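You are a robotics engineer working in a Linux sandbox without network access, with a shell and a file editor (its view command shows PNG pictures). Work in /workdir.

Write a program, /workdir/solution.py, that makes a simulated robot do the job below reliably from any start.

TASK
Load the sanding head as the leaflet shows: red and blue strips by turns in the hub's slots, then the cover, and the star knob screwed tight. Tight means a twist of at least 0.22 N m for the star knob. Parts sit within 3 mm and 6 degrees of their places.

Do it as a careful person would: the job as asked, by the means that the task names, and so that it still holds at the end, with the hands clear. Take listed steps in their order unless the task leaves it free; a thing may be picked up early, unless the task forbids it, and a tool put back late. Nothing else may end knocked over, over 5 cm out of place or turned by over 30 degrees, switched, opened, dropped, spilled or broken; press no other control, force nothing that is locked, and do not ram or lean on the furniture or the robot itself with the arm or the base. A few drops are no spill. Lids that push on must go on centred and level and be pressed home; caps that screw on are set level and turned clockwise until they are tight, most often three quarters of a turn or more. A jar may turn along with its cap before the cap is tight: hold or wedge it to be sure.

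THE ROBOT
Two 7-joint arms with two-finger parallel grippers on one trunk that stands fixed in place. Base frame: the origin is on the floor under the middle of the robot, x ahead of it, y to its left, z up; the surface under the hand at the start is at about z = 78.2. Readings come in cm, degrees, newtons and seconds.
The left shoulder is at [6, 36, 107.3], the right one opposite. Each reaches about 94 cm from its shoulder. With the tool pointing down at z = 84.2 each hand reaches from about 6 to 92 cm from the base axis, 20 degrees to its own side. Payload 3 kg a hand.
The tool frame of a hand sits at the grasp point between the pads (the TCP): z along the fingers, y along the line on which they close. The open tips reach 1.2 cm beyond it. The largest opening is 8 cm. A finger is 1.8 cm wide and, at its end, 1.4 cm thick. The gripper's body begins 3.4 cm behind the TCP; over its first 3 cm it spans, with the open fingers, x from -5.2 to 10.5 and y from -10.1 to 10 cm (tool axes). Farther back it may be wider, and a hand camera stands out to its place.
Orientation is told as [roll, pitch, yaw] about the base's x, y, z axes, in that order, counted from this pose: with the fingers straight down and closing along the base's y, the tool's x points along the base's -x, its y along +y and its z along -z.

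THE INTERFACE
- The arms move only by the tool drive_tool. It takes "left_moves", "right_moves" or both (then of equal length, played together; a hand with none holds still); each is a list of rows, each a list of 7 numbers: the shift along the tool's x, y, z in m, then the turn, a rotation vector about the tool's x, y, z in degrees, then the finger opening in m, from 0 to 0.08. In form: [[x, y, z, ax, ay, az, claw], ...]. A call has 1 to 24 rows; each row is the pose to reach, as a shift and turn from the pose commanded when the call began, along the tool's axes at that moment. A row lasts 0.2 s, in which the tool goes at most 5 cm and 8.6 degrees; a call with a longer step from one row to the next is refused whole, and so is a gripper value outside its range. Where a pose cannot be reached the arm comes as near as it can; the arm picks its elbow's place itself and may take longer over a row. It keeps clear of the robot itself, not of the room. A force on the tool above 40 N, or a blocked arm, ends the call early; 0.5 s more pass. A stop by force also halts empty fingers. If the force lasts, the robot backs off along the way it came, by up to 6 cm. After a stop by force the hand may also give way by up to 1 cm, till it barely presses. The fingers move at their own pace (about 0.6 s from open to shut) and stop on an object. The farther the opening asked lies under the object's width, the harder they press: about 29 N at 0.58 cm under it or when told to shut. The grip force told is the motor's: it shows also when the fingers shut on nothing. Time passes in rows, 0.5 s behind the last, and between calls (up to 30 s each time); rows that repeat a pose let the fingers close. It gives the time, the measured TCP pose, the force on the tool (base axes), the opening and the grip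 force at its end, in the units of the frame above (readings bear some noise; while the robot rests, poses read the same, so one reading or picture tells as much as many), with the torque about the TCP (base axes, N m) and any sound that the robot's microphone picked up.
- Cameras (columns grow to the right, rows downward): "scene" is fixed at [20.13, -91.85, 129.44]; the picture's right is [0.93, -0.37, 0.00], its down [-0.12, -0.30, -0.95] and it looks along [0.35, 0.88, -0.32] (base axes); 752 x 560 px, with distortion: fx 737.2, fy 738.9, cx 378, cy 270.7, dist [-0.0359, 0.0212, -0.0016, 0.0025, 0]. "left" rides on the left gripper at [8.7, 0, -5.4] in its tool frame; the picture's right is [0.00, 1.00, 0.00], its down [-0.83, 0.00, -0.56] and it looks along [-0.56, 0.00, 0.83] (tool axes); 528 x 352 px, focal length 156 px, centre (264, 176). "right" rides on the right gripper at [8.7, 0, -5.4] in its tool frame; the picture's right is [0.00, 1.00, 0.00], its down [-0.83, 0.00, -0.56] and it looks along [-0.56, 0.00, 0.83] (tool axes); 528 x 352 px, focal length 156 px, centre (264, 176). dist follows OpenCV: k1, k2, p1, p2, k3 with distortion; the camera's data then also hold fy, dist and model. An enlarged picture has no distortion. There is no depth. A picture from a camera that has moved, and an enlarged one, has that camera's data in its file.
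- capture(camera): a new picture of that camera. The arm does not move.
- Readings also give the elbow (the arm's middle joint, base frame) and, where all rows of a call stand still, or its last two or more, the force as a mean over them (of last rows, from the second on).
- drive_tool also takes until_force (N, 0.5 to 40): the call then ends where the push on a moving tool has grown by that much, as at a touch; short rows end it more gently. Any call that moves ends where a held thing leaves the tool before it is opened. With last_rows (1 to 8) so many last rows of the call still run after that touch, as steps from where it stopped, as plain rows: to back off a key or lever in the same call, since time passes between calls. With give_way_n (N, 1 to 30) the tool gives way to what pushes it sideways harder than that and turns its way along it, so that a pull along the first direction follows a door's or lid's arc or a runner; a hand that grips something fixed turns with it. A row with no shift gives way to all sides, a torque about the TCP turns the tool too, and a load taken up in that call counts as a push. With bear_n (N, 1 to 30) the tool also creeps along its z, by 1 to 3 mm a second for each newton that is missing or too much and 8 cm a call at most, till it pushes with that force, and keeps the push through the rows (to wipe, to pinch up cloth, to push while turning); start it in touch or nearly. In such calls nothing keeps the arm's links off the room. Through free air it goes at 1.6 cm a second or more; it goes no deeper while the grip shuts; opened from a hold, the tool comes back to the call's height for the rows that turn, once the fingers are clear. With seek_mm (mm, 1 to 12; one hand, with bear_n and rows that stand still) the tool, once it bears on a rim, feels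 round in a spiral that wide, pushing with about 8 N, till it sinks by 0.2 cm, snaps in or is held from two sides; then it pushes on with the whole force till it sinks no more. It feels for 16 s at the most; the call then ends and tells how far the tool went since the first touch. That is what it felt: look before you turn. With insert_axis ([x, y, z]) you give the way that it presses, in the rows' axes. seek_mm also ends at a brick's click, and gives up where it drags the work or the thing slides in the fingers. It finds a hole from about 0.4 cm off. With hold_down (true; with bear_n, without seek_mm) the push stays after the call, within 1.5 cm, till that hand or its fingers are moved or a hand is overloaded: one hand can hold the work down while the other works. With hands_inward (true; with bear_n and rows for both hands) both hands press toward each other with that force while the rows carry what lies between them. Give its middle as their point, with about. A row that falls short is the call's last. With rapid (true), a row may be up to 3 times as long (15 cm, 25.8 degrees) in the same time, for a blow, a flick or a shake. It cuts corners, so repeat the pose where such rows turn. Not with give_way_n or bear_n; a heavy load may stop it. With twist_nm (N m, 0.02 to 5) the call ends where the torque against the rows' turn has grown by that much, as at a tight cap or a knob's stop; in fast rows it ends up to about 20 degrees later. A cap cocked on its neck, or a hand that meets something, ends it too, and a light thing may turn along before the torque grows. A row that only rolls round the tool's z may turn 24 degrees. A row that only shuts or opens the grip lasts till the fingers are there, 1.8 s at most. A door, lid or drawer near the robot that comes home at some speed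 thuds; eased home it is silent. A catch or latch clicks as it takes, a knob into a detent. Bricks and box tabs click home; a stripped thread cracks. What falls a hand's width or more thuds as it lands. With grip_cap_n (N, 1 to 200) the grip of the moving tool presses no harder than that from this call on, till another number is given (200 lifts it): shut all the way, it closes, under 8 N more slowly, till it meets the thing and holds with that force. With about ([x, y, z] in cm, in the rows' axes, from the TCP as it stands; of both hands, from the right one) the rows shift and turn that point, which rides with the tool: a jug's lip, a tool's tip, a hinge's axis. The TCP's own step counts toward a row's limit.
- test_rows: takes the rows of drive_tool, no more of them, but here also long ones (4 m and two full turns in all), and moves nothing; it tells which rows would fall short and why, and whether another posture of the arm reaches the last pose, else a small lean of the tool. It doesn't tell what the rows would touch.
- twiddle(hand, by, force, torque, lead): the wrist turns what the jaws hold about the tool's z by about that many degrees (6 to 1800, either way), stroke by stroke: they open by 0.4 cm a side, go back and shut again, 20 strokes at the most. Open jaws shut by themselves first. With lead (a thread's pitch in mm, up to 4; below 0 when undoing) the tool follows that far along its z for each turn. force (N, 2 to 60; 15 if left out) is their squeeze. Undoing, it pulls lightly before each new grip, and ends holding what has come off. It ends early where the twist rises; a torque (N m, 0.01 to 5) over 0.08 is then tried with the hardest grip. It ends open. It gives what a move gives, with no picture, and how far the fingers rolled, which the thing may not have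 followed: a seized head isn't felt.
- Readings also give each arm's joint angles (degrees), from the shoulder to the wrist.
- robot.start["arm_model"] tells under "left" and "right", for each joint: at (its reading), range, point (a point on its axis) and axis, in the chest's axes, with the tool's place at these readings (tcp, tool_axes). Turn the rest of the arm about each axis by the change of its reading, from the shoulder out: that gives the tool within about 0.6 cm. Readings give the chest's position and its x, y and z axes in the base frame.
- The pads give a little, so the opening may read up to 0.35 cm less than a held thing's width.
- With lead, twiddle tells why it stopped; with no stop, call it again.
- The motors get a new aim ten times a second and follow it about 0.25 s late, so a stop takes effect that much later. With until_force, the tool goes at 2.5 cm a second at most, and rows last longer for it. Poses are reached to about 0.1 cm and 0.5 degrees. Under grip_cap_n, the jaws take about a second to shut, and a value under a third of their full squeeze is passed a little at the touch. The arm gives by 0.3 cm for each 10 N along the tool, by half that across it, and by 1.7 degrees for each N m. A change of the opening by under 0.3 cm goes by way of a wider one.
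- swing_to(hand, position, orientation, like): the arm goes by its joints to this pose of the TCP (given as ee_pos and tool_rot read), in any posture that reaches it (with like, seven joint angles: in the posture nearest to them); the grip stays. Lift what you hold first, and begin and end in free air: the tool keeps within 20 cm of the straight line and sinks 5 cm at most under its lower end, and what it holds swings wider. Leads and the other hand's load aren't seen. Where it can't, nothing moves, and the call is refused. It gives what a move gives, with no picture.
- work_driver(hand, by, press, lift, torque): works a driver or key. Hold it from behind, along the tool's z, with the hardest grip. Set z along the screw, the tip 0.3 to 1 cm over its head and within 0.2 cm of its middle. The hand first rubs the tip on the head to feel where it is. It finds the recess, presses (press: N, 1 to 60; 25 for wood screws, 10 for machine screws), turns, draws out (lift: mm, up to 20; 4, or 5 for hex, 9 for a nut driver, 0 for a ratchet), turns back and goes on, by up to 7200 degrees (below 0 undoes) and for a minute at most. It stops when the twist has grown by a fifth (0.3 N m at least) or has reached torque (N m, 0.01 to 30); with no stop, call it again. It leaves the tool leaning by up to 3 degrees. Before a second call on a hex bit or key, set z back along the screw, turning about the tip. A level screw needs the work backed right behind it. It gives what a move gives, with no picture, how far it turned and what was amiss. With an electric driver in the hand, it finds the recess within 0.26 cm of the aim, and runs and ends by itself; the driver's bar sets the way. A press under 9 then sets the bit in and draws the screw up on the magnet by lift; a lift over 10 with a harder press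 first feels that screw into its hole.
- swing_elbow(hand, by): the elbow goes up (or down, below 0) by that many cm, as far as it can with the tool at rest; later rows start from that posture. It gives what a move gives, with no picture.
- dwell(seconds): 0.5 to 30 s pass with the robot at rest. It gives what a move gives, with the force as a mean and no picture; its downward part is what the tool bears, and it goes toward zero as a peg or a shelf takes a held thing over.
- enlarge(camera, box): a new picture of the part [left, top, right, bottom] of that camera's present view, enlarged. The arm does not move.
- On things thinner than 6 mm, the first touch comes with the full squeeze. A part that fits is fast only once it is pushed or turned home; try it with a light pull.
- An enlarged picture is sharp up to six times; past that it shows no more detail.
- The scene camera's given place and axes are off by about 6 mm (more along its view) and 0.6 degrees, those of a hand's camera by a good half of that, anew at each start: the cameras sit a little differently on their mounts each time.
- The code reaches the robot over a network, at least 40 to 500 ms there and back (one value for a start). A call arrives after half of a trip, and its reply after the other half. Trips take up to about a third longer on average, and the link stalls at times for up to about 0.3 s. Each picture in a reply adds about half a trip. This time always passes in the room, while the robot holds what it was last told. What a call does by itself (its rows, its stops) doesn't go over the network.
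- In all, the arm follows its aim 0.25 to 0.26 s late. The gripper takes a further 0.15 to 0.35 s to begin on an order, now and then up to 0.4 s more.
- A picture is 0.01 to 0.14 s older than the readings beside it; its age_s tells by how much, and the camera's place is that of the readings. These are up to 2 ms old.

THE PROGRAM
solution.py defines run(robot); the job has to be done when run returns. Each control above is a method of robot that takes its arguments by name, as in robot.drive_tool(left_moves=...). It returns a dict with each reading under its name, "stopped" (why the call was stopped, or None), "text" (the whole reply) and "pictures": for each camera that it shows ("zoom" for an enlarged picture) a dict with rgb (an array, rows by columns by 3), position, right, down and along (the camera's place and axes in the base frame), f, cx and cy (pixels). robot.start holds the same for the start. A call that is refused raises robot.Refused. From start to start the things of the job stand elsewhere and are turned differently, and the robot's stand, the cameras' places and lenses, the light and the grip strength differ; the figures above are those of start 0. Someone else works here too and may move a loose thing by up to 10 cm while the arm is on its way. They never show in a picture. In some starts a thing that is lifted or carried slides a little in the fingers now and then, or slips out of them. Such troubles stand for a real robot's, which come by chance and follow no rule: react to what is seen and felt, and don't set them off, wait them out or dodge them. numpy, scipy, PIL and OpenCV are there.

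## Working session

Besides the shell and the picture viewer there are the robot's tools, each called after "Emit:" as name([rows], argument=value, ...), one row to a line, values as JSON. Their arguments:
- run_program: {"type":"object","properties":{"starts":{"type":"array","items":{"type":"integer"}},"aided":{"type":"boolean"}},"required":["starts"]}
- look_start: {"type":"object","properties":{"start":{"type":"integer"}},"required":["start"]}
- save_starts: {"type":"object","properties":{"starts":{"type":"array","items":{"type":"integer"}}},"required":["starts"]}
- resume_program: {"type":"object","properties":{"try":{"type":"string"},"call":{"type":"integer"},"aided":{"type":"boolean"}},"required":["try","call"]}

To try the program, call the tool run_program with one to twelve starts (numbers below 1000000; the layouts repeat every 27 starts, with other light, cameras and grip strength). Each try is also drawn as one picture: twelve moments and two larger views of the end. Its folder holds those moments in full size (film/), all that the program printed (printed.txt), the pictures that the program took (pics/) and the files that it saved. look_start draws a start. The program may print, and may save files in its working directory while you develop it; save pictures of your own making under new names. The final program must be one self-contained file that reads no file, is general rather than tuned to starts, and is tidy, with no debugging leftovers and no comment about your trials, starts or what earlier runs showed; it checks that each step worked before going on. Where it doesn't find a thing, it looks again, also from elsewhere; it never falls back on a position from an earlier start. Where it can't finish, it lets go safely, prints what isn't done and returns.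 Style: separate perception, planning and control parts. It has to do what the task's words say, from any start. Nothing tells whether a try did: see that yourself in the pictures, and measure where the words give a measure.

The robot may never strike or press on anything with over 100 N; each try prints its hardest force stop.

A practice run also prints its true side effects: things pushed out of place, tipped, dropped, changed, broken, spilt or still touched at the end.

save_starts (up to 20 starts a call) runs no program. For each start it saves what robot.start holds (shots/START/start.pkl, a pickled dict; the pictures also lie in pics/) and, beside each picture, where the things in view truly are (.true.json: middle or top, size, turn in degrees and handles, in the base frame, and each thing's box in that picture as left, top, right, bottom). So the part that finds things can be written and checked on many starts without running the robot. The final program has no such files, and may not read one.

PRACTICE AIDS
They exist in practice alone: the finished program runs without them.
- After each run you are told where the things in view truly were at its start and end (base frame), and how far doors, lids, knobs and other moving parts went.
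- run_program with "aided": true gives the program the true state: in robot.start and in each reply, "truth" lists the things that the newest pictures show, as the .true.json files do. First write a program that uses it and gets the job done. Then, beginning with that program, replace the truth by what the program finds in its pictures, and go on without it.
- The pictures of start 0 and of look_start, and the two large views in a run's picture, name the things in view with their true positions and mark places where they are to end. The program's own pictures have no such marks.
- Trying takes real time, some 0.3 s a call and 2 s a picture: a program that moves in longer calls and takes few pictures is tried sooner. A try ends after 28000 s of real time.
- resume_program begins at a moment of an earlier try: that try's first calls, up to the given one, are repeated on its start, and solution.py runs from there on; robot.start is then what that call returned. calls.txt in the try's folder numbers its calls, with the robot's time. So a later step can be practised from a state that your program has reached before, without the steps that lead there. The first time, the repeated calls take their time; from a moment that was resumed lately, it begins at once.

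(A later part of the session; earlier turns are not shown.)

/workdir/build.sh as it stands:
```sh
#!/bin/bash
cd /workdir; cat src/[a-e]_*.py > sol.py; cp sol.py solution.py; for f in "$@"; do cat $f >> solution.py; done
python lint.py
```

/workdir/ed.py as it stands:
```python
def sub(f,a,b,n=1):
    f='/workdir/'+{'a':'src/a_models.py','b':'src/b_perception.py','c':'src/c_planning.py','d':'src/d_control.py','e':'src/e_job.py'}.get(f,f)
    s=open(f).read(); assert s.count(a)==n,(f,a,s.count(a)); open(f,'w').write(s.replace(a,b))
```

```bash
cd /workdir && cat src/e_job.py
```

```text
# =============================================================================
# The job
# =============================================================================

STAGES = ((RED, BLUE), (METAL,), (BLACK,))
WORK_RADIUS = 40.0           # the parts are laid out within about this distance of the hub
STRAY_RADIUS = 20.0          # a lost part is sought first within this distance of where it was
SEATED = 0.2                 # a part this close above its seat counts as home
TIGHT_NM, AIMED_NM = 0.4, 0.6        # taken as tight, and aimed at: over the 0.22 asked, as the wrist reads roughly


class DeadEnd(Exception):
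    """The job cannot be finished."""


class Job:
    def __init__(self, robot):
        self.robot = robot
        self.arms = {side: Arm(robot, side) for side in SIDES}
        self.bench = Bench()
        self.busy_side = SIDES[0]
        self.lost_at = {}            # look: where a part of it went missing
        self.false_leads = []        # (look, place) at which a close look found nothing
        self.hub_lost = False
        self.twist = 0.0

    # ---- Arms ----------------------------------------------------------------

    def park(self, arm):
        if arm.tangled:
            arm.untangle(parking_pose(arm.side))
        if gap(arm.pose, parking_pose(arm.side))[0] > 2:
            arm.travel(parking_pose(arm.side, arm.pose), self.bench.obstacles())
            if arm.elbow[2] < SHOULDERS[arm.side][2] + 24:
                arm.raise_elbow()

    def engage(self, side):
        """The arm on this side, with the other one out of its way."""
        self.busy_side = side
        for arm in self.arms.values():
            if arm.side != side or arm.tangled:
                self.park(arm)
        return self.arms[side]

    def sides(self, first=None):
        return sorted(SIDES, key=lambda side: side != (first or self.busy_side))

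    # ---- Finding things --------------------------------------------------------

    def close_views(self, side, point, radius):
        arm, obstacles = self.engage(side), self.bench.obstacles()
        poses = viewpoints(side, point, obstacles)
        for pose in poses[::-1] if roll_of(side, arm.pose) > 0 else poses:
            arm.travel(pose, obstacles, FULL_OPENING)
            yield arm.look(round_about(point, radius))

    def wide_views(self, middle, sides):
        views, obstacles = [], self.bench.obstacles()
        for side in sides:
            arm = self.engage(side)
            for pose in survey_poses(side, middle):
                arm.travel(pose, obstacles, FULL_OPENING)
                views.append(arm.look())
        return views

    def calibrate_on_hub(self, side):
        """Measure the hub and the error of this hand's camera together; tells whether the hub is there."""
        middle, sightings = self.bench.hub.position, []
        for view in self.close_views(side, middle, 5.5):
            hub, fit = best_fit(hub_guesses([view], middle[:2] - 3, middle[:2] + 3, 10, 1), [view], [], LEVEL)
            if fit.outline < 0.6:
                return False
            sightings.append((view, hub))
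        self.arms[side].mount_error, self.bench.hub = calibrate(sightings)
        return True

    def find_hub(self):
        views = [View(self.robot.start["pictures"][side]) for side in SIDES]
        for ahead in (None, 60, 72, 50):
            if ahead:
                views = self.wide_views((ahead, 0), self.sides())
            for guess in hub_guesses(views, (40, -40), (90, 40), 5, 2):
                self.bench.hub = guess
                if all(self.calibrate_on_hub(side) for side in self.sides()):
                    self.bench.middle = self.bench.hub.position
                    return
        raise DeadEnd("the hub was not found")

    def find_hub_again(self):
        bench = self.bench
        last = bench.hub
        views = self.wide_views(last.position, self.sides()[:1])
        guesses = hub_guesses(views, last.position[:2] - 12, last.position[:2] + 12, 5, 2)
        for guess in guesses + [last]:
            bench.hub = last.at(frame(guess.position, last.pose[:3, :3]))
            if self.track_hub(list(self.close_views(self.busy_side, guess.position, 6.5))):
                return
        raise Setback("the hub was not found again")

    def survey(self):
        """Find the strips, the boards, the cover and the knob, and the heights of all else."""
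        bench = self.bench
        views = self.wide_views(bench.middle, self.sides())
        bench.loose = standing_strips(views, bench.hub)
        bench.boards = boards_under(bench.loose, bench.hub)
        bench.clutter = relief_from(views).without(bench.things())
        for look in (METAL, BLACK, RED, BLUE):
            self.seek(look, views, bench.middle, WORK_RADIUS)
        bench.boards = boards_under([thing for thing in bench.loose if in_pocket(thing)], bench.hub)
        bench.clutter = bench.clutter.tidied(bench.things())

    def examine(self, look, place, side):
        """Look closely for a part near a place."""
        thing = recognise(look, list(self.close_views(side, place, 6.0)), self.bench.things(), place)
        if thing:
            self.bench.add(thing)
        else:
            self.false_leads.append((look, place))

    def seek(self, look, views, near, radius):
        """Look closely wherever the wide views hint at a missing part, first within a radius of a point."""
        bench = self.bench
        if not bench.missing(look):
            return
        middle = bench.middle[:2]
        heights = BENCH_Z + np.array([0.6, 1.4, 2.4, 3.5, 5.0, 7.0, 9.3, 11.0])
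        leads = likely_places(look, views, bench.things(), bench.clutter, middle - (36, 50), middle + (22, 50), heights)

        def promise(lead):
            score, place = lead
            tried = sum(kind == look and norm((place - other)[:2]) < 4 for kind, other in self.false_leads)
            return score / (1 + (norm((place - near)[:2]) / radius) ** 4) / (1 + 4 * tried)

        for _, place in sorted((lead for lead in leads if reachable(lead[1])), key=promise, reverse=True)[:3]:
            if bench.missing(look):
                self.examine(look, place, nearer_side(place))

    def search(self, look, near, radius, shifts=(0,)):
        """Find a missing part by new wide views, taken from so far ahead of the hub."""
        for shift, side in itertools.product(shifts, self.sides(nearer_side(near - self.bench.middle * Y))):
            if self.bench.missing(look):
                self.seek(look, self.wide_views(self.bench.middle + shift * X, [side]), near, radius)

    # ---- Keeping track -----------------------------------------------------------

    def track_hub(self, views, extra=()):
        """Bring the hub's pose up to date from views of its face, or of the cover on it; tells whether it is there."""
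        bench = self.bench
        mark = bench.fitted_part(COVER) if COVER in bench.fitted else bench.hub
        seen, fit = track(mark, views, bench.things(but=mark) + list(extra), (1, 1, 0.03, 0.1, 0.1, 5), SHOVED)
        self.hub_lost = fit.outline < 0.6
        if not self.hub_lost:
            yaw = heading((seen if mark is bench.hub else bench.hub).pose[:3, 0])
            bench.hub = bench.hub.at(frame((*seen.position[:2], HUB_TOP_Z)) @ turn(Z, yaw))
        return not self.hub_lost

    def track_load(self, arm, view):
        """Bring the held part's pose in the fingers up to date."""
        seen, fit = track(arm.held, [view], self.bench.things(), (0.3, 0.05, 0.3, 0.3, 1.0, 0.3), SLID, arm.pose)
        if convincing(fit):
            arm.load = seen.at(inv(arm.pose) @ seen.pose)

    def check_seat(self, number, views):
        """Note whether a seat holds its part, and how far above home it stands."""
        bench, seat = self.bench, SEATS[number]
        bench.fitted.pop(number, None)
        homes = bench.seat_place(number).poses[:4 if number == KNOB else 1]
        guesses = [part(seat.look, raised(home, height)) for home in homes for height in np.arange(0, seat.depth, 0.6)]
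        seen, fit = best_fit(guesses, views, bench.things(), (0.03, 0.03, 0.5, 0.3, 0.3, 10 if number == KNOB else 2))
        if convincing(fit):
            bench.fitted[number] = inv(bench.hub.pose) @ seen.pose

    def inspect_head(self, seats):
        """Check these seats from three sides."""
        views = list(self.close_views(self.busy_side, self.bench.hub.position, 8.5))
        if not self.track_hub(views):
            raise Setback("the hub is not where it was")
        for number in seats:
            self.check_seat(number, views)

    def inspect_seat(self, arm, number):
        """Check a seat from where the hand is, and from three sides unless that shows all to be well."""
        bench = self.bench
        home = part(SEATS[number].look, bench.hub.pose @ SEATS[number].pose)
        self.check_seat(number, [arm.look(np.concatenate([home.corners, home.corners + 2.5 * Z]))])
        if number not in bench.fitted or bench.proud(number) > SEATED:
            bench.fitted.setdefault(number, SEATS[number].pose)
            self.inspect_head([number])

    # ---- Taking a part up and putting it down --------------------------------------

    def sight(self, arm, thing):
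        """The loose part as the hand sees it from above."""
        axes = frame(thing.position) @ turn(Z, heading(arm.pose[:3, 1]))
        view = arm.look(np.concatenate([thing.corners + shift for shift in round_about(0, 0.7)]))
        seen, fit = track(thing, [view], self.bench.things(), (1, 1, 0.03, 0.3, 2, 15), SHOVED, axes)
        if not convincing(fit):
            raise Setback(f"the {NAMES[thing.look]} is not where it was")
        return seen.at(frame(seen.position, thing.pose[:3, :3])) if thing.look == METAL else seen

    def close_on(self, arm, tool, grasp, name):
        """From above, bring the fingers round a part and shut them."""
        stages = (2.8, 0.5), (0.4, 0.45), (-0.55 if grasp.grazing else 0.0, 0.15)
        arm.feel([(backed_off(tool, distance), pace) for distance, pace in stages], 4.0)
        arrived = arm.pose[2, 3] < tool[2, 3] + 0.3
        if arrived:
            arm.open_to(0.0)
        if not arrived or abs(arm.width - grasp.width) > 0.35:
            arm.let_go(grasp.opening)
            raise Setback(f"the fingers did not close on the {name}")

    def pick(self, arm, move):
        thing = self.sight(arm, move.thing.at(move.start))
        self.bench.note_pocket(thing)
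        self.close_on(arm, thing.pose @ move.grasp.tool, move.grasp, NAMES[thing.look])
        in_hand = inv(move.grasp.tool)
        in_hand[[0, 2], 3] = (inv(arm.pose) @ thing.pose)[[0, 2], 3]      # the pads centre and square it
        arm.load = thing.at(in_hand)
        arm.rise(2.4)

    def aim(self, arm, place, goal):
        """Look at the held part and at the hub; gives the part's goal, which moves with the hub if it is a seat."""
        hub = self.bench.hub
        if place.seat is None:
            self.track_load(arm, arm.look(arm.held.corners))
            return goal
        view = arm.look(np.concatenate([arm.held.corners, round_about(hub.position, 3.7)]))
        self.track_load(arm, view)
        if view.overlooks(hub.position) and not self.track_hub([view], [arm.held]):
            raise Setback("the hub is not where it was")
        return self.bench.hub.pose @ inv(hub.pose) @ goal

    def put(self, arm, place, goal):
        """Bring the held part into a place, as deep as the fingers allow."""
        obstacles = self.bench.obstacles()
        for _ in range(3):
            above = raised(goal @ inv(arm.load.pose), place.depth + 1.0)
            arm.travel(raised(above, obstacles.lift_to_travel(arm.side, above, arm.width)), obstacles)
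            goal = self.aim(arm, place, goal)
            home = goal @ inv(arm.load.pose)
            short = np.clip(obstacles.tight.overlap(finger_points(home, arm.width + 1.0)), 0, place.leeway)
            went_in = arm.insert(home, place.depth, short)
            if arm.holds_fast() if place.seat == KNOB else went_in:
                return
            arm.rise(home[2, 3] + place.depth + 1.0 - arm.pose[2, 3])
        raise Setback(f"the {NAMES[arm.load.look]} did not go into its place")

    def set_down(self, arm):
        """Lower whatever the hand holds until it rests, and let go."""
        if arm.load:
            arm.feel([(raised(arm.pose, BENCH_Z - arm.pose[2, 3]), 0.3)], 3.0)
        if arm.width > arm.opening + 0.3:
            arm.let_go(min(arm.width + 1.0, FULL_OPENING))

    def put_back(self, arm, move):
        """Return a held part to where it was taken from."""
        try:
            self.put(arm, Place(move.start[None], POCKET_DEPTH * in_pocket(move.thing), 0.5), move.start)
        except Setback as setback:
            print(f"Setback: {setback}.")
        self.set_down(arm)

    def transfer(self, move):
        """Take a part to its seat or to a stopover."""
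        bench, look, seat = self.bench, move.thing.look, move.place.seat
        arm = self.engage(move.side)
        try:
            arm.travel(backed_off(move.start @ move.grasp.tool, HOVER), bench.obstacles(), move.grasp.opening)
            bench.loose.remove(move.thing)
            self.pick(arm, move)
            self.put(arm, move.place, move.goal)
        except Setback:
            if arm.load or arm.opening:
                bench.failures.append((move.goal if arm.load else move.start) @ move.grasp.tool)
            if arm.load:
                self.put_back(arm, move)
            raise
        finally:
            self.lost_at[look] = arm.pose[:3, 3]
        if seat is None:
            bench.loose.append(move.thing.at(move.goal))
            arm.let_go(move.grasp.opening)
        else:
            bench.fitted[seat] = inv(bench.hub.pose) @ arm.held.pose
            arm.let_go(move.grasp.opening)
            self.inspect_seat(arm, seat)

    def drag(self, plan):
        """Draw a fallen part into the open, and see how it then lies."""
        bench, look = self.bench, plan.thing.look
        arm, place = self.engage(plan.side), plan.thing.position + plan.shift
        bench.failures.append(plan.tool)         # should the part stay, the next try takes another way
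        arm.travel(raised(plan.tool, 2.0), bench.obstacles(), 0.0)
        bench.loose.remove(plan.thing)
        self.lost_at[look] = place
        if arm.feel([(raised(plan.tool, -1.0), 0.15)], 2.0) and arm.pose[2, 3] < plan.tool[2, 3] + 0.5:
            arm.drag(plan.shift)
        arm.withdraw()
        self.examine(look, place, arm.side)

    def carry(self, plan):
        """Lift the head just off the bench and set it down elsewhere."""
        bench, arm = self.bench, self.engage(plan.side)
        bench.failures.append(plan.tool)
        arm.travel(raised(plan.tool, HOVER), bench.obstacles(), plan.grasp.opening)
        self.close_on(arm, plan.tool, plan.grasp, "head")
        try:
            arm.carry(plan.shift)
        finally:
            bench.hub = bench.hub.at(frame((arm.pose - plan.tool)[:3, 3] * (1, 1, 0)) @ bench.hub.pose)
            arm.let_go(plan.grasp.opening)
            self.inspect_head(list(bench.fitted))

    # ---- Bringing fitted parts home ------------------------------------------------

    def press_home(self, number):
        """Push down a part that sticks above its seat."""
        bench = self.bench
        way = pressing_pose(bench, number)
        if way is None:
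            raise DeadEnd(f"no hand can press the {NAMES[SEATS[number].look]} home")
        arm, tool = self.engage(way[0]), way[1]
        bench.failures.append(tool)
        arm.travel(raised(tool, bench.proud(number) + 1.0), bench.obstacles(), 0.0)
        arm.feel([(raised(tool, -0.3), 0.25)], 12.0)
        arm.withdraw()
        self.inspect_head([number])

    def screw_tight(self):
        """Run the threaded knob down on the cover and tighten it."""
        bench = self.bench
        way = screwing_pose(bench)
        if way is None:
            raise DeadEnd("no hand can turn the star knob")
        arm, tool = self.engage(way[0]), way[1]
        bench.failures.append(tool)
        arm.travel(eased(arm.side, raised(tool, 2.5)), bench.obstacles(), SCREWING.opening)
        try:
            if arm.feel([(eased(arm.side, raised(tool, 1.2)), 0.3), (tool, 0.2)], 4.0):
                raise Setback("the fingers met something beside the star knob")
            if arm.spin_down(tool, max(0.0, bench.proud(KNOB))):
                self.twist = max(self.twist, arm.tighten(AIMED_NM))
        finally:
            arm.let_go(SCREWING.opening)
        self.inspect_head([KNOB])

    # ---- All in order ----------------------------------------------------------------

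    def is_home(self, number):
        fitted = number in self.bench.fitted and self.bench.proud(number) <= SEATED
        return fitted and (number != KNOB or self.twist >= TIGHT_NM)

    def advance(self, looks):
        """Take the next step with the parts of these looks; tells whether there was one."""
        bench = self.bench
        for number in sorted(bench.fitted):
            if SEATS[number].look in looks and not self.is_home(number):
                self.screw_tight() if number == KNOB else self.press_home(number)
                return True
        for look in looks:
            if look in self.lost_at:
                self.search(look, self.lost_at.pop(look), STRAY_RADIUS)
        action = next_action(bench, looks)
        if action:
            {Move: self.transfer, Drag: self.drag, Carry: self.carry}[type(action)](action)
        return action is not None

    def take_stock(self, looks):
        """Forget where the loose parts of these looks lie, and look for them in the head and all over the bench."""
        bench = self.bench
        self.inspect_head([number for look in looks for number in bench.open_seats(look)])
        for look in looks:
            bench.loose = [thing for thing in bench.loose if thing.look != look]
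            self.search(look, bench.middle, WORK_RADIUS, shifts=(4, -14, -5))

    def return_head(self):
        """Put the head back where it stood, if it was carried aside and has a handle."""
        bench = self.bench
        plan = norm(bench.hub.position - bench.middle) > 2.5 and carry_head(bench, bench.middle)
        if plan:
            self.carry(plan)

    def complete(self, looks):
        """Bring all parts of these looks home, and look the head over."""
        seats = [number for number, seat in enumerate(SEATS) if seat.look in looks]
        stock_takings = returns = 0
        for _ in range(4 * len(seats) + 15):
            try:
                if self.hub_lost:
                    self.find_hub_again()
                if all(map(self.is_home, seats)):
                    returns += 1
                    if returns <= 3:
                        self.return_head()
                    self.inspect_head(seats)
                    if all(map(self.is_home, seats)):
                        return
                elif not self.advance(looks):
                    if stock_takings == 2:
                        break
                    stock_takings += 1
                    self.take_stock(looks)
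            except Setback as setback:
                print(f"Setback: {setback}.")
        raise DeadEnd("no way was found to go on")

    def work(self):
        self.find_hub()
        self.survey()
        for looks in STAGES:
            self.complete(looks)

    def finish(self):
        """Take the hands away, and tell how the job stands."""
        for side in self.sides():
            try:
                self.set_down(self.arms[side])
                self.park(self.arms[side])
            except Setback as setback:
                print(f"Setback: {setback}.")
        undone = [NAMES[seat.look] + (f" in slot {number + 1}" if number < SLOTS else "")
                  for number, seat in enumerate(SEATS) if not self.is_home(number)]
        print("Not done: " + ", ".join(undone) + "." if undone else
              f"Done: all parts are home, and the star knob is tightened to {self.twist:.2f} N m.")


def run(robot):
    job = Job(robot)
    try:
        job.work()
    except (DeadEnd, Setback) as reason:
        print(f"Giving up: {reason}.")
    finally:
        job.finish()
```

```bash
cd /workdir && cat src/d_control.py
```

```text
# =============================================================================
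# Control: moving, gripping and taking pictures with one arm
# =============================================================================

ROWS_PER_CALL = 24
FULL_OPENING = 8.0
THREAD_LEAD = 0.125


class Setback(Exception):
    """A step did not work out; the job looks again and plans anew."""


def between(start, goal, pace, turn_pace=7.0):
    """Poses along the straight way to the goal, one for each row."""
    step = inv(start) @ goal
    change = np.r_[step[:3, 3], rotation_vector(step)]
    count = max(1, math.ceil(max(norm(change[:3]) / pace, norm(change[3:]) / turn_pace)))
    return [start @ nudge(change * (k + 1) / count) for k in range(count)]


class Arm:
    """One arm with its gripper and camera. Moves count from the measured pose, so errors do not add up."""

    def __init__(self, robot, side):
        self.robot, self.side = robot, side
        self._read(robot.start)
        self.lens = View(robot.start["pictures"][side])
        self.mount = inv(self.pose) @ self.lens.pose
        self.mount_error = np.eye(4)
        self.opening = min(self.width, FULL_OPENING)
        self.load = None             # the held part, with its pose in the tool's frame
        self.usual_joints = list(robot.start[f"{side}_joint angles"])
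        self.tangled = False         # whether a joint seems to be at its limit

    @property
    def held(self):
        return self.load.at(self.pose @ self.load.pose)

    @property
    def _downward(self):
        return (-self.pose[2, :3]).tolist()

    def _read(self, reply):
        position, angles, self.width, self.moment, self.elbow = (
            reply[f"{self.side}_{name}"] for name in ("ee_pos", "tool_rot", "width", "moment", "elbow"))
        self.pose = frame(position, Rotation.from_euler("xyz", angles, degrees=True).as_matrix()) @ DOWN

    def _call(self, control, **arguments):
        try:
            return getattr(self.robot, control)(**arguments)
        except self.robot.Refused as refusal:
            raise Setback(f"{control} was refused: {refusal}") from refusal

    def _move(self, control, **arguments):
        """Move by one of the robot's controls; gives its reason if it stopped early."""
        reply = self._call(control, **arguments)
        self._read(reply)
        if self.load and (self.width < 0.3 or "left the tool" in (reply["stopped"] or "")):
            lost, self.load = self.load, None
            raise Setback(f"the {NAMES[lost.look]} slipped out of the fingers")
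        return reply["stopped"]

    def _play(self, poses, **options):
        """Run through the poses, a row each; gives the robot's reason if it stopped early."""
        for first in range(0, len(poses), ROWS_PER_CALL):
            batch = np.array(poses[first:first + ROWS_PER_CALL])
            rows = [np.r_[step[:3, 3] / 100, rotation_vector(step), self.opening / 100].tolist()
                    for step in inv(self.pose) @ batch]
            stopped = self._move("drive_tool", **{f"{self.side}_moves": rows}, **options)
            if stopped:
                return stopped
            distance, angle = gap(self.pose, batch[-1])
            if not options and (distance > 1.5 or angle > 3):
                self.tangled = angle > 15
                raise Setback(f"the {self.side} arm fell short by {distance:.1f} cm and {angle:.0f} degrees")
        return None

    def _through(self, legs):
        poses = [self.pose]
        for goal, pace in legs:
            poses += between(poses[-1], goal, pace)
        return poses[1:] + poses[-1:]

    # ---- Through free air ------------------------------------------------------

    def glide(self, *goals, pace=3.5):
        stopped = self._play(self._through((goal, pace) for goal in goals))
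        if stopped:
            raise Setback(f"the {self.side} arm was stopped: {stopped}")

    def rise(self, height):
        self.glide(raised(self.pose, height), pace=1.2)

    def withdraw(self):
        """Back away from what lies between or under the fingers."""
        self.glide(*(eased(self.side, backed_off(self.pose, share * HOVER)) for share in (0.5, 1.0)), pace=1.2)

    def travel(self, goal, obstacles, opening=None):
        """Go up, across and down to a pose; empty fingers take the new opening once they are clear."""
        if opening is not None:
            lift = obstacles.lift_to_travel(self.side, self.pose, max(opening, self.width))
            if lift > 0.8:
                self.glide(eased(self.side, raised(self.pose, lift)), pace=1.2)
            self.opening = opening
        self.glide(*route(self.side, self.pose, goal, max(self.opening, self.width), self.load, obstacles))

    def untangle(self, goal):
        """Creep up into free air, and go by the joints to a pose in the usual posture."""
        for _ in range(40):
            if self.pose[2, 3] > goal[2, 3] or self._play([raised(self.pose, k) for k in (1, 2, 3)], until_force=8):
                break
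        if self.pose[2, 3] < goal[2, 3] - 5:
            raise Setback(f"the {self.side} arm cannot rise")
        self.tangled = False
        angles = Rotation.from_matrix((goal @ DOWN)[:3, :3]).as_euler("xyz", degrees=True)
        self._move("swing_to", hand=self.side, position=goal[:3, 3].tolist(), orientation=angles.tolist(),
                   like=self.usual_joints)

    def raise_elbow(self):
        self._move("swing_elbow", hand=self.side, by=20)

    def open_to(self, opening):
        self.load, self.opening = None, opening
        self._play([self.pose])

    def let_go(self, opening):
        self.open_to(opening)
        self.withdraw()

    # ---- In touch ----------------------------------------------------------------

    def feel(self, legs, force):
        """Move along (pose, pace) legs until the tool meets something; tells whether it did."""
        poses = self._through(legs)
        stopped = self._play(poses, until_force=force)
        if not stopped and gap(self.pose, poses[-1])[0] > 0.25:         # a stretched arm lags
            stopped = self._play(self._through(legs[-1:]), until_force=force)
        return stopped is not None

    def insert(self, home, depth, short):
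        """Lower the held part toward its home, feeling for the hole if need be; tells whether it went in.

        The hole is `depth` deep, and the hand is to stay `short` above home.
        """
        stages = [(depth - 0.6, 0.15), (short + 0.35, 0.4)] if depth > 1.2 else []
        if short == 0:
            stages.append((-0.35, 0.15))

        def height():
            return self.pose[2, 3] - home[2, 3]

        def lower():
            self.feel([(raised(home, level), pace) for level, pace in stages if level < height()], 7.0)

        self.glide(raised(home, max(depth, short) + 0.35), pace=1.0)
        lower()
        if depth and height() > max(depth - 0.6, 0.8 * depth):
            self._play([self.pose] * 2, bear_n=8, seek_mm=4, insert_axis=self._downward)
            lower()
        beside = norm(self.pose[:2, 3] - home[:2, 3]) > 0.6
        return height() < max(short + 0.6, depth - 1.5) and not beside

    def holds_fast(self):
        """Whether the held part withstands a light pull."""
        level = self.pose[2, 3]
        return self.feel([(raised(self.pose, 0.9), 0.1)], 3.0) and self.pose[2, 3] < level + 0.3

    def drag(self, shift):
        """Draw along what the fingertips rest on."""
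        self._play(between(self.pose, frame(shift) @ self.pose, 0.22), bear_n=4, insert_axis=self._downward)

    def carry(self, shift):
        """Lift something heavy a little, move it and set it down."""
        goal = frame(shift) @ self.pose
        self.glide(raised(self.pose, 2.2), pace=0.3)
        self.glide(raised(goal, 1.2), pace=0.8)
        self.feel([(raised(goal, -1.0), 0.2)], 18.0)

    def spin_down(self, tool, distance):
        """Turn the knob down its thread by strokes that begin at a tool pose; tells whether it came to bear.

        The knob has about `distance` to go. If it bears, it is still held.
        """
        sink = THREAD_LEAD * STROKE / 360
        for stroke in range(1, math.ceil(distance / sink) + 6):
            self.open_to(0.0)
            if self.width < SCREWING.width - 0.35:
                raise Setback("the fingers did not close on the star knob")
            helix = [self.pose @ frame(share * sink * Z) @ turn(Z, share * STROKE) for share in np.arange(1, 13) / 12]
            if self._play(helix, twist_nm=0.1, give_way_n=3):
                return True
            self.open_to(SCREWING.opening)
            start = raised(tool, -min(stroke * sink, distance))
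            self._play([start @ turn(Z, angle) for angle in np.linspace(STROKE, 0, 10)] + [start])
        return False

    def tighten(self, wanted):
        """Turn on in small steps, pressing down so that the work stays put. Gives the twist reached, in N m."""
        self._play([self.pose] * 8, bear_n=20)
        level, highest = self.pose[2, 3], [0.0, 0.0]            # a twist counts once it was read twice
        for _ in range(22):
            self._play([self.pose @ turn(Z, angle) for angle in (1.2, 2.4, 3.5, 3.5)], bear_n=20)
            highest = sorted(highest + [-self.pose[:3, 2] @ self.moment])[1:]
            if highest[0] >= wanted or self.pose[2, 3] < level - 0.3 or roll_of(self.side, self.pose) > ROLL_LIMIT:
                break
        return highest[0]

    # ---- Pictures ------------------------------------------------------------------

    def look(self, points=None):
        """A view by the hand's camera: the whole picture, or enlarged so that it just takes in these points."""
        if points is None:
            picture = self._call("capture", camera=self.side)["pictures"][self.side]
        else:
            self.lens.pose = self.pose @ self.mount @ self.mount_error
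            pixels = np.clip(self.lens.project(points), 8, self.lens.size - 8)
            box = np.r_[pixels.min(0) - 8, pixels.max(0) + 8].astype(int).tolist()
            picture = self._call("enlarge", camera=self.side, box=box)["pictures"]["zoom"]
        self.pose = camera_pose(picture) @ inv(self.mount)
        return View(picture, self.mount_error, gripper_things(self.pose, self.width))
```

```bash
cd /workdir && cp -r src src_v4 && python - <<'E'
from ed import sub
sub('e', "SHOULDERS[arm.side][2] + 24", "SHOULDERS[arm.side][2] + 29")
E
./build.sh && wc -l solution.py && cmp sol.py solution.py && tail -12 solution.py && grep -n "open(\|pickle\|truth\|import " solution.py
```

```text
2081 solution.py
        print("Not done: " + ", ".join(undone) + "." if undone else
              f"Done: all parts are home, and the star knob is tightened to {self.twist:.2f} N m.")


def run(robot):
    job = Job(robot)
    try:
        job.work()
    except (DeadEnd, Setback) as reason:
        print(f"Giving up: {reason}.")
    finally:
        job.finish()
6:import copy
7:import itertools
8:import math
9:from collections import namedtuple
10:from functools import cached_property
12:import cv2
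13:import numpy as np
14:from numpy.linalg import inv, norm
15:from scipy import ndimage
16:from scipy.optimize import least_squares, linear_sum_assignment
17:from scipy.spatial import ConvexHull
18:from scipy.spatial.transform import Rotation
```

Emit:
run_program(starts=[135,136,137,111,112,113,114,115])

```text
start 135: the program ran to its end; ended at 782 s after 341 calls; force stops 0; side effects: none; picture: runs/037_start135/film.png
truly, at the start (base frame, cm): red sanding strip middle [60.3, 25.6, 81.6], turned -90.0 degrees; blue sanding strip middle [64.9, 25.6, 81.6], turned -90.0 degrees; red sanding strip middle [74.1, 25.5, 81.6], turned -90.0 degrees; blue sanding strip middle [69.5, 25.5, 81.6], turned -90.0 degrees; red sanding strip middle [62.6, -5.6, 81.6], turned -105.0 degrees; blue sanding strip middle [78.7, 25.5, 81.6], turned -90.0 degrees; red sanding strip middle [67.0, -6.8, 81.6], turned -105.0 degrees; blue sanding strip middle [58.1, -4.4, 81.6], turned -105.0 degrees; red sanding strip middle [71.5, -7.9, 81.6], turned -105.0 degrees; blue sanding strip middle [75.9, -9.1, 81.6], turned -105.0 degrees; hub cover middle [64.5, 36.3, 79.9], turned -173.0 degrees; star knob middle [58.3, -16.8, 80.4], turned -147.0 degrees; parts board middle [65.9, -11.1, 79.3], turned -105.0 degrees; slotted hub middle [67.5, 10.0, 83.8], turned -90.0 degrees; rough wooden holder middle [63.5, 52.0, 81.4], turned -160.0 degrees; grinder switch middle [79.8, -34.6, 85.0], slid to -0.0 (shut 0.0, open 1.2)
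truly, at the end (base frame, cm): red sanding strip middle [64.5, 14.3, 84.2], turned 126.0 degrees; blue sanding strip middle [62.5, 11.7, 84.2], turned 162.0 degrees; red sanding strip middle [70.7, 14.3, 84.2], turned 54.0 degrees; blue sanding strip middle [72.6, 11.6, 84.2], turned 18.0 degrees; red sanding strip middle [62.5, 8.4, 84.2], turned -162.0 degrees; blue sanding strip middle [67.5, 15.3, 84.2], turned 90.0 degrees; red sanding strip middle [72.5, 8.3, 84.2], turned -18.0 degrees; blue sanding strip middle [64.3, 5.8, 84.2], turned -126.0 degrees; red sanding strip middle [67.5, 4.7, 84.2], turned -90.0 degrees; blue sanding strip middle [70.6, 5.7, 84.2], turned -54.0 degrees; hub cover middle [67.5, 10.0, 87.6], turned 158.0 degrees; star knob middle [67.5, 10.0, 89.7], turned 171.0 degrees; rough wooden holder middle [63.5, 52.0, 81.4], turned -160.0 degrees; rough wooden holder middle [72.0, 54.0, 81.4], turned -162.0 degrees; speed dial middle [68.9, -36.8, 80.7], turned to 90.0 degrees (shut 0.0, open 180.0); rough wooden holder middle [70.0, 69.0, 81.4], turned -110.0 degrees
truly, parts that move: grinder switch slides from 0 (shut) to 12 (open) mm: -0 at the start, -0 to -0 on the way, -0 at the end; speed dial turns from 0 (shut) to 180 (open) degrees: 90 at the start, 90 to 90 on the way, 90 at the end
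Setback: the cover is not where it was.
Done: all parts are home, and the star knob is tightened to 0.73 N m.

start 136: the program ran to its end; ended at 747 s after 323 calls; force stops 0; side effects: none; picture: runs/037_start136/film.png
truly, at the start (base frame, cm): red sanding strip middle [69.2, 6.5, 81.6], turned -91.0 degrees; blue sanding strip middle [73.8, 6.5, 81.6], turned -91.0 degrees; red sanding strip middle [83.0, 6.3, 81.6], turned -91.0 degrees; blue sanding strip middle [78.4, 6.4, 81.6], turned -91.0 degrees; red sanding strip middle [71.4, -26.2, 81.6], turned -85.0 degrees; blue sanding strip middle [87.6, 6.3, 81.6], turned -91.0 degrees; red sanding strip middle [76.0, -25.8, 81.6], turned -85.0 degrees; blue sanding strip middle [66.8, -26.6, 81.6], turned -85.0 degrees; red sanding strip middle [80.6, -25.4, 81.6], turned -85.0 degrees; blue sanding strip middle [85.2, -25.1, 81.6], turned -85.0 degrees; hub cover middle [72.8, 15.8, 79.9], turned 29.0 degrees; star knob middle [72.3, -34.0, 80.4], turned -51.0 degrees; parts board middle [78.5, 10.9, 79.3], turned -91.0 degrees; rough wooden holder middle [73.5, 32.0, 81.4], turned -160.0 degrees; slotted hub middle [77.5, -10.0, 83.8], turned -90.0 degrees; rough wooden holder middle [82.0, 34.0, 81.4], turned -162.0 degrees
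truly, at the end (base frame, cm): red sanding strip middle [74.4, -5.7, 84.2], turned 126.0 degrees; blue sanding strip middle [80.6, -14.3, 84.2], turned -54.0 degrees; red sanding strip middle [72.5, -11.6, 84.2], turned -162.0 degrees; blue sanding strip middle [72.5, -8.3, 84.2], turned 162.0 degrees; red sanding strip middle [77.5, -15.3, 84.2], turned -90.0 degrees; blue sanding strip middle [74.4, -14.3, 84.2], turned -126.0 degrees; red sanding strip middle [82.5, -11.6, 84.2], turned -18.0 degrees; blue sanding strip middle [77.5, -4.7, 84.2], turned 90.0 degrees; red sanding strip middle [80.7, -5.7, 84.2], turned 54.0 degrees; blue sanding strip middle [82.6, -8.4, 84.2], turned 18.0 degrees; hub cover middle [77.6, -9.9, 87.6], turned 59.0 degrees; star knob middle [77.5, -10.0, 89.7], turned -74.0 degrees; rough wooden holder middle [73.5, 32.0, 81.4], turned -160.0 degrees; rough wooden holder middle [80.0, 49.0, 81.4], turned -110.0 degrees
truly, parts that move: grinder switch slides from 0 (shut) to 12 (open) mm: -0 at the start, -0 to -0 on the way, -0 at the end; speed dial turns from 0 (shut) to 180 (open) degrees: 90 at the start, 90 to 90 on the way, 90 at the end
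Done: all parts are home, and the star knob is tightened to 0.61 N m.

start 137: the program ran to its end; ended at 835 s after 353 calls; force stops 0; side effects: none; picture: runs/037_start137/film.png
truly, at the start (base frame, cm): red sanding strip middle [62.0, 15.3, 81.6], turned -84.0 degrees; blue sanding strip middle [66.5, 15.8, 81.6], turned -84.0 degrees; red sanding strip middle [75.7, 16.8, 81.6], turned -84.0 degrees; blue sanding strip middle [71.1, 16.3, 81.6], turned -84.0 degrees; red sanding strip middle [63.1, -16.2, 81.6], turned -101.0 degrees; blue sanding strip middle [80.3, 17.4, 81.6], turned -84.0 degrees; red sanding strip middle [67.6, -17.1, 81.6], turned -101.0 degrees; blue sanding strip middle [58.6, -15.3, 81.6], turned -101.0 degrees; red sanding strip middle [72.1, -18.0, 81.6], turned -101.0 degrees; blue sanding strip middle [76.6, -19.0, 81.6], turned -101.0 degrees; hub cover middle [63.1, 24.1, 79.9], turned -103.0 degrees; star knob middle [62.7, -24.0, 80.4], turned 49.0 degrees; parts board middle [66.7, -21.5, 79.3], turned -101.0 degrees; slotted hub middle [67.5, 0.0, 83.8], turned -90.0 degrees; rough wooden holder middle [87.5, -23.1, 84.1], turned -82.0 degrees; grinder switch middle [79.8, -44.6, 85.0], slid to -0.0 (shut 0.0, open 1.2)
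truly, at the end (base frame, cm): red sanding strip middle [62.5, -1.0, 84.2], turned -171.0 degrees; blue sanding strip middle [63.0, 2.2, 84.2], turned 153.0 degrees; red sanding strip middle [71.5, 3.6, 84.2], turned 45.0 degrees; blue sanding strip middle [73.0, 0.7, 84.2], turned 9.0 degrees; red sanding strip middle [65.3, 4.6, 84.2], turned 117.0 degrees; blue sanding strip middle [68.6, 5.1, 84.2], turned 81.0 degrees; red sanding strip middle [66.9, -5.4, 84.2], turned -99.0 degrees; blue sanding strip middle [64.0, -3.9, 84.2], turned -135.0 degrees; red sanding strip middle [72.5, -2.5, 84.2], turned -27.0 degrees; blue sanding strip middle [70.2, -4.8, 84.2], turned -63.0 degrees; hub cover middle [67.8, -0.2, 87.6], turned -126.0 degrees; star knob middle [67.7, -0.1, 89.7], turned 16.0 degrees; rough wooden holder middle [63.5, 42.0, 81.4], turned -160.0 degrees; speed dial middle [68.9, -46.8, 80.7], turned to 90.0 degrees (shut 0.0, open 180.0); rough wooden holder middle [70.0, 59.0, 81.4], turned -110.0 degrees; rough wooden holder middle [72.0, 44.0, 81.4], turned -162.0 degrees
truly, parts that move: grinder switch slides from 0 (shut) to 12 (open) mm: -0 at the start, -0 to -0 on the way, -0 at the end; speed dial turns from 0 (shut) to 180 (open) degrees: 90 at the start, 90 to 90 on the way, 90 at the end
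Done: all parts are home, and the star knob is tightened to 0.90 N m.

start 111: the program ran to its end; ended at 930 s after 363 calls; force stops 0; side effects: none; picture: runs/037_start111/film.png
truly, at the start (base frame, cm): red sanding strip middle [68.9, 15.4, 81.6], turned -84.0 degrees; blue sanding strip middle [73.5, 15.9, 81.6], turned -84.0 degrees; red sanding strip middle [82.6, 16.8, 81.6], turned -84.0 degrees; blue sanding strip middle [78.1, 16.4, 81.6], turned -84.0 degrees; red sanding strip middle [74.3, -15.5, 81.6], turned -95.0 degrees; blue sanding strip middle [87.2, 17.3, 81.6], turned -84.0 degrees; red sanding strip middle [78.9, -15.9, 81.6], turned -95.0 degrees; blue sanding strip middle [69.7, -15.1, 81.6], turned -95.0 degrees; red sanding strip middle [83.5, -16.4, 81.6], turned -95.0 degrees; blue sanding strip middle [88.1, -16.8, 81.6], turned -95.0 degrees; hub cover middle [73.0, 25.4, 79.9], turned 174.0 degrees; star knob middle [71.5, -28.8, 80.4], turned 53.0 degrees; parts board middle [77.6, 20.8, 79.3], turned -84.0 degrees; rough wooden holder middle [73.5, 42.0, 81.4], turned -160.0 degrees; parts board middle [78.5, -20.4, 79.3], turned -95.0 degrees; slotted hub middle [77.5, 0.0, 83.8], turned -90.0 degrees
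truly, at the end (base frame, cm): red sanding strip middle [72.5, -1.5, 84.2], turned -163.0 degrees; blue sanding strip middle [77.6, 5.4, 84.2], turned 89.0 degrees; red sanding strip middle [80.8, 4.3, 84.2], turned 53.0 degrees; blue sanding strip middle [82.6, 1.6, 84.2], turned 17.0 degrees; red sanding strip middle [74.5, 4.4, 84.2], turned 125.0 degrees; blue sanding strip middle [72.6, 1.8, 84.2], turned 161.0 degrees; red sanding strip middle [77.5, -5.2, 84.2], turned -91.0 degrees; blue sanding strip middle [74.4, -4.1, 84.2], turned -127.0 degrees; red sanding strip middle [82.6, -1.6, 84.2], turned -19.0 degrees; blue sanding strip middle [80.6, -4.3, 84.2], turned -55.0 degrees; hub cover middle [77.6, 0.1, 87.6], turned -174.0 degrees; star knob middle [77.6, 0.1, 89.7], turned -10.0 degrees; rough wooden holder middle [73.5, 42.0, 81.4], turned -160.0 degrees
truly, parts that move: grinder switch slides from 0 (shut) to 12 (open) mm: -0 at the start, -0 to -0 on the way, -0 at the end; speed dial turns from 0 (shut) to 180 (open) degrees: 90 at the start, 90 to 90 on the way, 90 at the end
Done: all parts are home, and the star knob is tightened to 0.80 N m.

start 112: the program ran to its end; ended at 842 s after 336 calls; force stops 0; side effects: none; picture: runs/037_start112/film.png
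truly, at the start (base frame, cm): red sanding strip middle [61.8, 25.7, 81.6], turned -95.0 degrees; blue sanding strip middle [66.4, 25.3, 81.6], turned -95.0 degrees; red sanding strip middle [75.6, 24.6, 81.6], turned -95.0 degrees; blue sanding strip middle [71.0, 24.9, 81.6], turned -95.0 degrees; red sanding strip middle [66.9, -5.3, 81.6], turned -89.0 degrees; blue sanding strip middle [80.2, 24.2, 81.6], turned -95.0 degrees; red sanding strip middle [71.5, -5.2, 81.6], turned -89.0 degrees; blue sanding strip middle [62.3, -5.3, 81.6], turned -89.0 degrees; red sanding strip middle [76.1, -5.2, 81.6], turned -89.0 degrees; blue sanding strip middle [80.7, -5.1, 81.6], turned -89.0 degrees; hub cover middle [69.8, 34.6, 79.9], turned -95.0 degrees; star knob middle [67.3, -18.0, 80.4], turned 152.0 degrees; parts board middle [71.5, -9.7, 79.3], turned -89.0 degrees; parts board middle [71.4, 29.4, 79.3], turned -95.0 degrees; slotted hub middle [72.5, 10.0, 83.8], turned -90.0 degrees; rough wooden holder middle [92.5, -13.1, 84.1], turned -82.0 degrees
truly, at the end (base frame, cm): red sanding strip middle [69.4, 14.3, 84.2], turned 125.0 degrees; blue sanding strip middle [67.5, 11.6, 84.2], turned 161.0 degrees; red sanding strip middle [75.7, 14.2, 84.2], turned 53.0 degrees; blue sanding strip middle [72.6, 15.2, 84.2], turned 89.0 degrees; red sanding strip middle [67.4, 8.3, 84.2], turned -163.0 degrees; blue sanding strip middle [77.5, 11.5, 84.2], turned 17.0 degrees; red sanding strip middle [77.5, 8.3, 84.2], turned -19.0 degrees; blue sanding strip middle [69.3, 5.7, 84.2], turned -127.0 degrees; red sanding strip middle [72.4, 4.6, 84.2], turned -91.0 degrees; blue sanding strip middle [75.6, 5.6, 84.2], turned -55.0 degrees; hub cover middle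 [72.5, 9.8, 87.6], turned -110.0 degrees; star knob middle [72.5, 9.9, 89.7], turned -35.0 degrees; rough wooden holder middle [68.5, 52.0, 81.4], turned -160.0 degrees; speed dial middle [73.9, -36.8, 80.7], turned to 90.0 degrees (shut 0.0, open 180.0); rough wooden holder middle [77.0, 54.0, 81.4], turned -162.0 degrees; parts board middle [71.2, 29.4, 79.3], turned -95.0 degrees
truly, parts that move: grinder switch slides from 0 (shut) to 12 (open) mm: -0 at the start, -0 to -0 on the way, -0 at the end; speed dial turns from 0 (shut) to 180 (open) degrees: 90 at the start, 90 to 90 on the way, 90 at the end
Done: all parts are home, and the star knob is tightened to 0.65 N m.

start 113: the program ran to its end; ended at 786 s after 333 calls; force stops 0; side effects: none; picture: runs/037_start113/film.png
truly, at the start (base frame, cm): red sanding strip middle [68.6, 21.6, 81.6], turned -86.0 degrees; blue sanding strip middle [73.2, 21.9, 81.6], turned -86.0 degrees; red sanding strip middle [82.4, 22.5, 81.6], turned -86.0 degrees; blue sanding strip middle [77.8, 22.2, 81.6], turned -86.0 degrees; red sanding strip middle [66.1, -12.4, 81.6], turned -93.0 degrees; blue sanding strip middle [87.0, 22.9, 81.6], turned -86.0 degrees; red sanding strip middle [70.7, -12.7, 81.6], turned -93.0 degrees; blue sanding strip middle [61.5, -12.2, 81.6], turned -93.0 degrees; red sanding strip middle [75.3, -12.9, 81.6], turned -93.0 degrees; blue sanding strip middle [79.9, -13.1, 81.6], turned -93.0 degrees; hub cover middle [80.0, 32.1, 79.9], turned 164.0 degrees; star knob middle [71.1, -23.6, 80.4], turned -83.0 degrees; parts board middle [70.5, -17.2, 79.3], turned -93.0 degrees; slotted hub middle [72.5, 5.0, 83.8], turned -90.0 degrees; rough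 wooden holder middle [92.5, -18.1, 84.1], turned -82.0 degrees; rough wooden holder middle [68.5, 47.0, 81.4], turned -160.0 degrees
truly, at the end (base frame, cm): red sanding strip middle [75.6, 9.2, 84.2], turned 53.0 degrees; blue sanding strip middle [67.4, 6.7, 84.2], turned 161.0 degrees; red sanding strip middle [77.4, 3.3, 84.2], turned -19.0 degrees; blue sanding strip middle [77.5, 6.6, 84.2], turned 17.0 degrees; red sanding strip middle [67.3, 3.5, 84.2], turned -163.0 degrees; blue sanding strip middle [72.5, 10.3, 84.2], turned 89.0 degrees; red sanding strip middle [69.4, 9.3, 84.2], turned 125.0 degrees; blue sanding strip middle [69.2, 0.8, 84.2], turned -127.0 degrees; red sanding strip middle [72.3, -0.3, 84.2], turned -91.0 degrees; blue sanding strip middle [75.5, 0.7, 84.2], turned -55.0 degrees; hub cover middle [72.4, 5.1, 87.6], turned 163.0 degrees; star knob middle [72.4, 5.0, 89.7], turned -128.0 degrees; rough wooden holder middle [68.5, 47.0, 81.4], turned -160.0 degrees; speed dial middle [73.9, -41.8, 80.7], turned to 90.0 degrees (shut 0.0, open 180.0); rough wooden holder middle [77.0, 49.0, 81.4], turned -162.0 degrees; rough wooden holder middle [75.0, 64.0, 81.4], turned -110.0 degrees
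truly, parts that move: grinder switch slides from 0 (shut) to 12 (open) mm: -0 at the start, -0 to -0 on the way, -0 at the end; speed dial turns from 0 (shut) to 180 (open) degrees: 90 at the start, 90 to 90 on the way, 90 at the end
Done: all parts are home, and the star knob is tightened to 0.73 N m.

start 114: the program ran to its end; ended at 756 s after 329 calls; force stops 0; side effects: none; picture: runs/037_start114/film.png
truly, at the start (base frame, cm): red sanding strip middle [62.4, 14.8, 81.6], turned -91.0 degrees; blue sanding strip middle [67.0, 14.7, 81.6], turned -91.0 degrees; red sanding strip middle [76.2, 14.5, 81.6], turned -91.0 degrees; blue sanding strip middle [71.6, 14.6, 81.6], turned -91.0 degrees; red sanding strip middle [64.9, -15.5, 81.6], turned -90.0 degrees; blue sanding strip middle [80.8, 14.4, 81.6], turned -91.0 degrees; red sanding strip middle [69.5, -15.5, 81.6], turned -90.0 degrees; blue sanding strip middle [60.3, -15.5, 81.6], turned -90.0 degrees; red sanding strip middle [74.1, -15.5, 81.6], turned -90.0 degrees; blue sanding strip middle [78.7, -15.5, 81.6], turned -90.0 degrees; hub cover middle [67.4, 24.8, 79.9], turned 44.0 degrees; star knob middle [55.4, -35.8, 79.5], turned -155.0 degrees; parts board middle [69.5, -20.0, 79.3], turned -90.0 degrees; slotted hub middle [67.5, 0.0, 83.8], turned -90.0 degrees; parts board middle [71.7, 19.1, 79.3], turned -91.0 degrees; rough wooden holder middle [63.5, 42.0, 81.4], turned -160.0 degrees
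truly, at the end (base frame, cm): red sanding strip middle [62.5, -1.6, 84.2], turned -163.0 degrees; blue sanding strip middle [62.5, 1.7, 84.2], turned 161.0 degrees; red sanding strip middle [70.7, 4.3, 84.2], turned 53.0 degrees; blue sanding strip middle [72.6, 1.6, 84.2], turned 17.0 degrees; red sanding strip middle [64.4, 4.3, 84.2], turned 125.0 degrees; blue sanding strip middle [67.6, 5.3, 84.2], turned 89.0 degrees; red sanding strip middle [67.5, -5.3, 84.2], turned -91.0 degrees; blue sanding strip middle [64.4, -4.3, 84.2], turned -127.0 degrees; red sanding strip middle [72.6, -1.7, 84.2], turned -19.0 degrees; blue sanding strip middle [70.6, -4.3, 84.2], turned -55.0 degrees; hub cover middle [67.6, 0.1, 87.6], turned 29.0 degrees; star knob middle [67.5, 0.0, 89.7], turned -6.0 degrees; rough wooden holder middle [63.5, 42.0, 81.4], turned -160.0 degrees; speed dial middle [68.9, -46.8, 80.7], turned to 90.0 degrees (shut 0.0, open 180.0); rough wooden holder middle [70.0, 59.0, 81.4], turned -110.0 degrees; rough wooden holder middle [72.0, 44.0, 81.4], turned -162.0 degrees
truly, parts that move: speed dial turns from 0 (shut) to 180 (open) degrees: 90 at the start, 90 to 90 on the way, 90 at the end; grinder switch slides from 0 (shut) to 12 (open) mm: -0 at the start, -0 to -0 on the way, -0 at the end
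Done: all parts are home, and the star knob is tightened to 0.60 N m.

start 115: the program ran to its end; ended at 1068 s after 430 calls; force stops 0; side effects: none; picture: runs/037_start115/film.png
truly, at the start (base frame, cm): red sanding strip middle [60.4, 11.6, 81.6], turned -92.0 degrees; blue sanding strip middle [65.0, 11.4, 81.6], turned -92.0 degrees; red sanding strip middle [74.2, 11.0, 81.6], turned -92.0 degrees; blue sanding strip middle [69.6, 11.2, 81.6], turned -92.0 degrees; red sanding strip middle [61.8, -19.1, 81.6], turned -92.0 degrees; blue sanding strip middle [78.8, 10.8, 81.6], turned -92.0 degrees; red sanding strip middle [66.4, -19.3, 81.6], turned -92.0 degrees; blue sanding strip middle [57.2, -18.9, 81.6], turned -92.0 degrees; red sanding strip middle [71.0, -19.5, 81.6], turned -92.0 degrees; blue sanding strip middle [75.6, -19.6, 81.6], turned -92.0 degrees; hub cover middle [63.1, 20.7, 79.9], turned 90.0 degrees; star knob middle [58.6, -35.6, 79.7], turned 137.0 degrees; rough wooden holder middle [63.5, 37.0, 81.4], turned -160.0 degrees; parts board middle [69.8, 15.7, 79.3], turned -92.0 degrees; rough wooden holder middle [72.0, 39.0, 81.4], turned -162.0 degrees; slotted hub middle [67.5, -5.0, 83.8], turned -90.0 degrees
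truly, at the end (base frame, cm): red sanding strip middle [64.7, -0.8, 84.2], turned 123.0 degrees; blue sanding strip middle [70.5, -9.6, 84.2], turned -57.0 degrees; red sanding strip middle [70.9, -1.1, 84.2], turned 51.0 degrees; blue sanding strip middle [62.6, -3.4, 84.2], turned 159.0 degrees; red sanding strip middle [62.5, -6.6, 84.2], turned -165.0 degrees; blue sanding strip middle [72.7, -3.9, 84.2], turned 15.0 degrees; red sanding strip middle [72.5, -7.1, 84.2], turned -21.0 degrees; blue sanding strip middle [64.3, -9.4, 84.2], turned -129.0 degrees; red sanding strip middle [67.4, -10.5, 84.2], turned -93.0 degrees; blue sanding strip middle [67.8, 0.1, 84.2], turned 87.0 degrees; hub cover middle [67.6, -5.3, 87.6], turned 68.0 degrees; star knob middle [67.6, -5.2, 89.7], turned 161.0 degrees; rough wooden holder middle [63.5, 37.0, 81.4], turned -160.0 degrees; speed dial middle [68.9, -51.8, 80.7], turned to 90.0 degrees (shut 0.0, open 180.0); rough wooden holder middle [70.0, 54.0, 81.4], turned -110.0 degrees; rough wooden holder middle [72.0, 39.0, 81.4], turned -162.0 degrees
truly, parts that move: grinder switch slides from 0 (shut) to 12 (open) mm: -0 at the start, -0 to -0 on the way, -0 at the end; speed dial turns from 0 (shut) to 180 (open) degrees: 90 at the start, 90 to 90 on the way, 90 at the end
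Setback: the red strip slipped out of the fingers.
Done: all parts are home, and the star knob is tightened to 0.49 N m.
```

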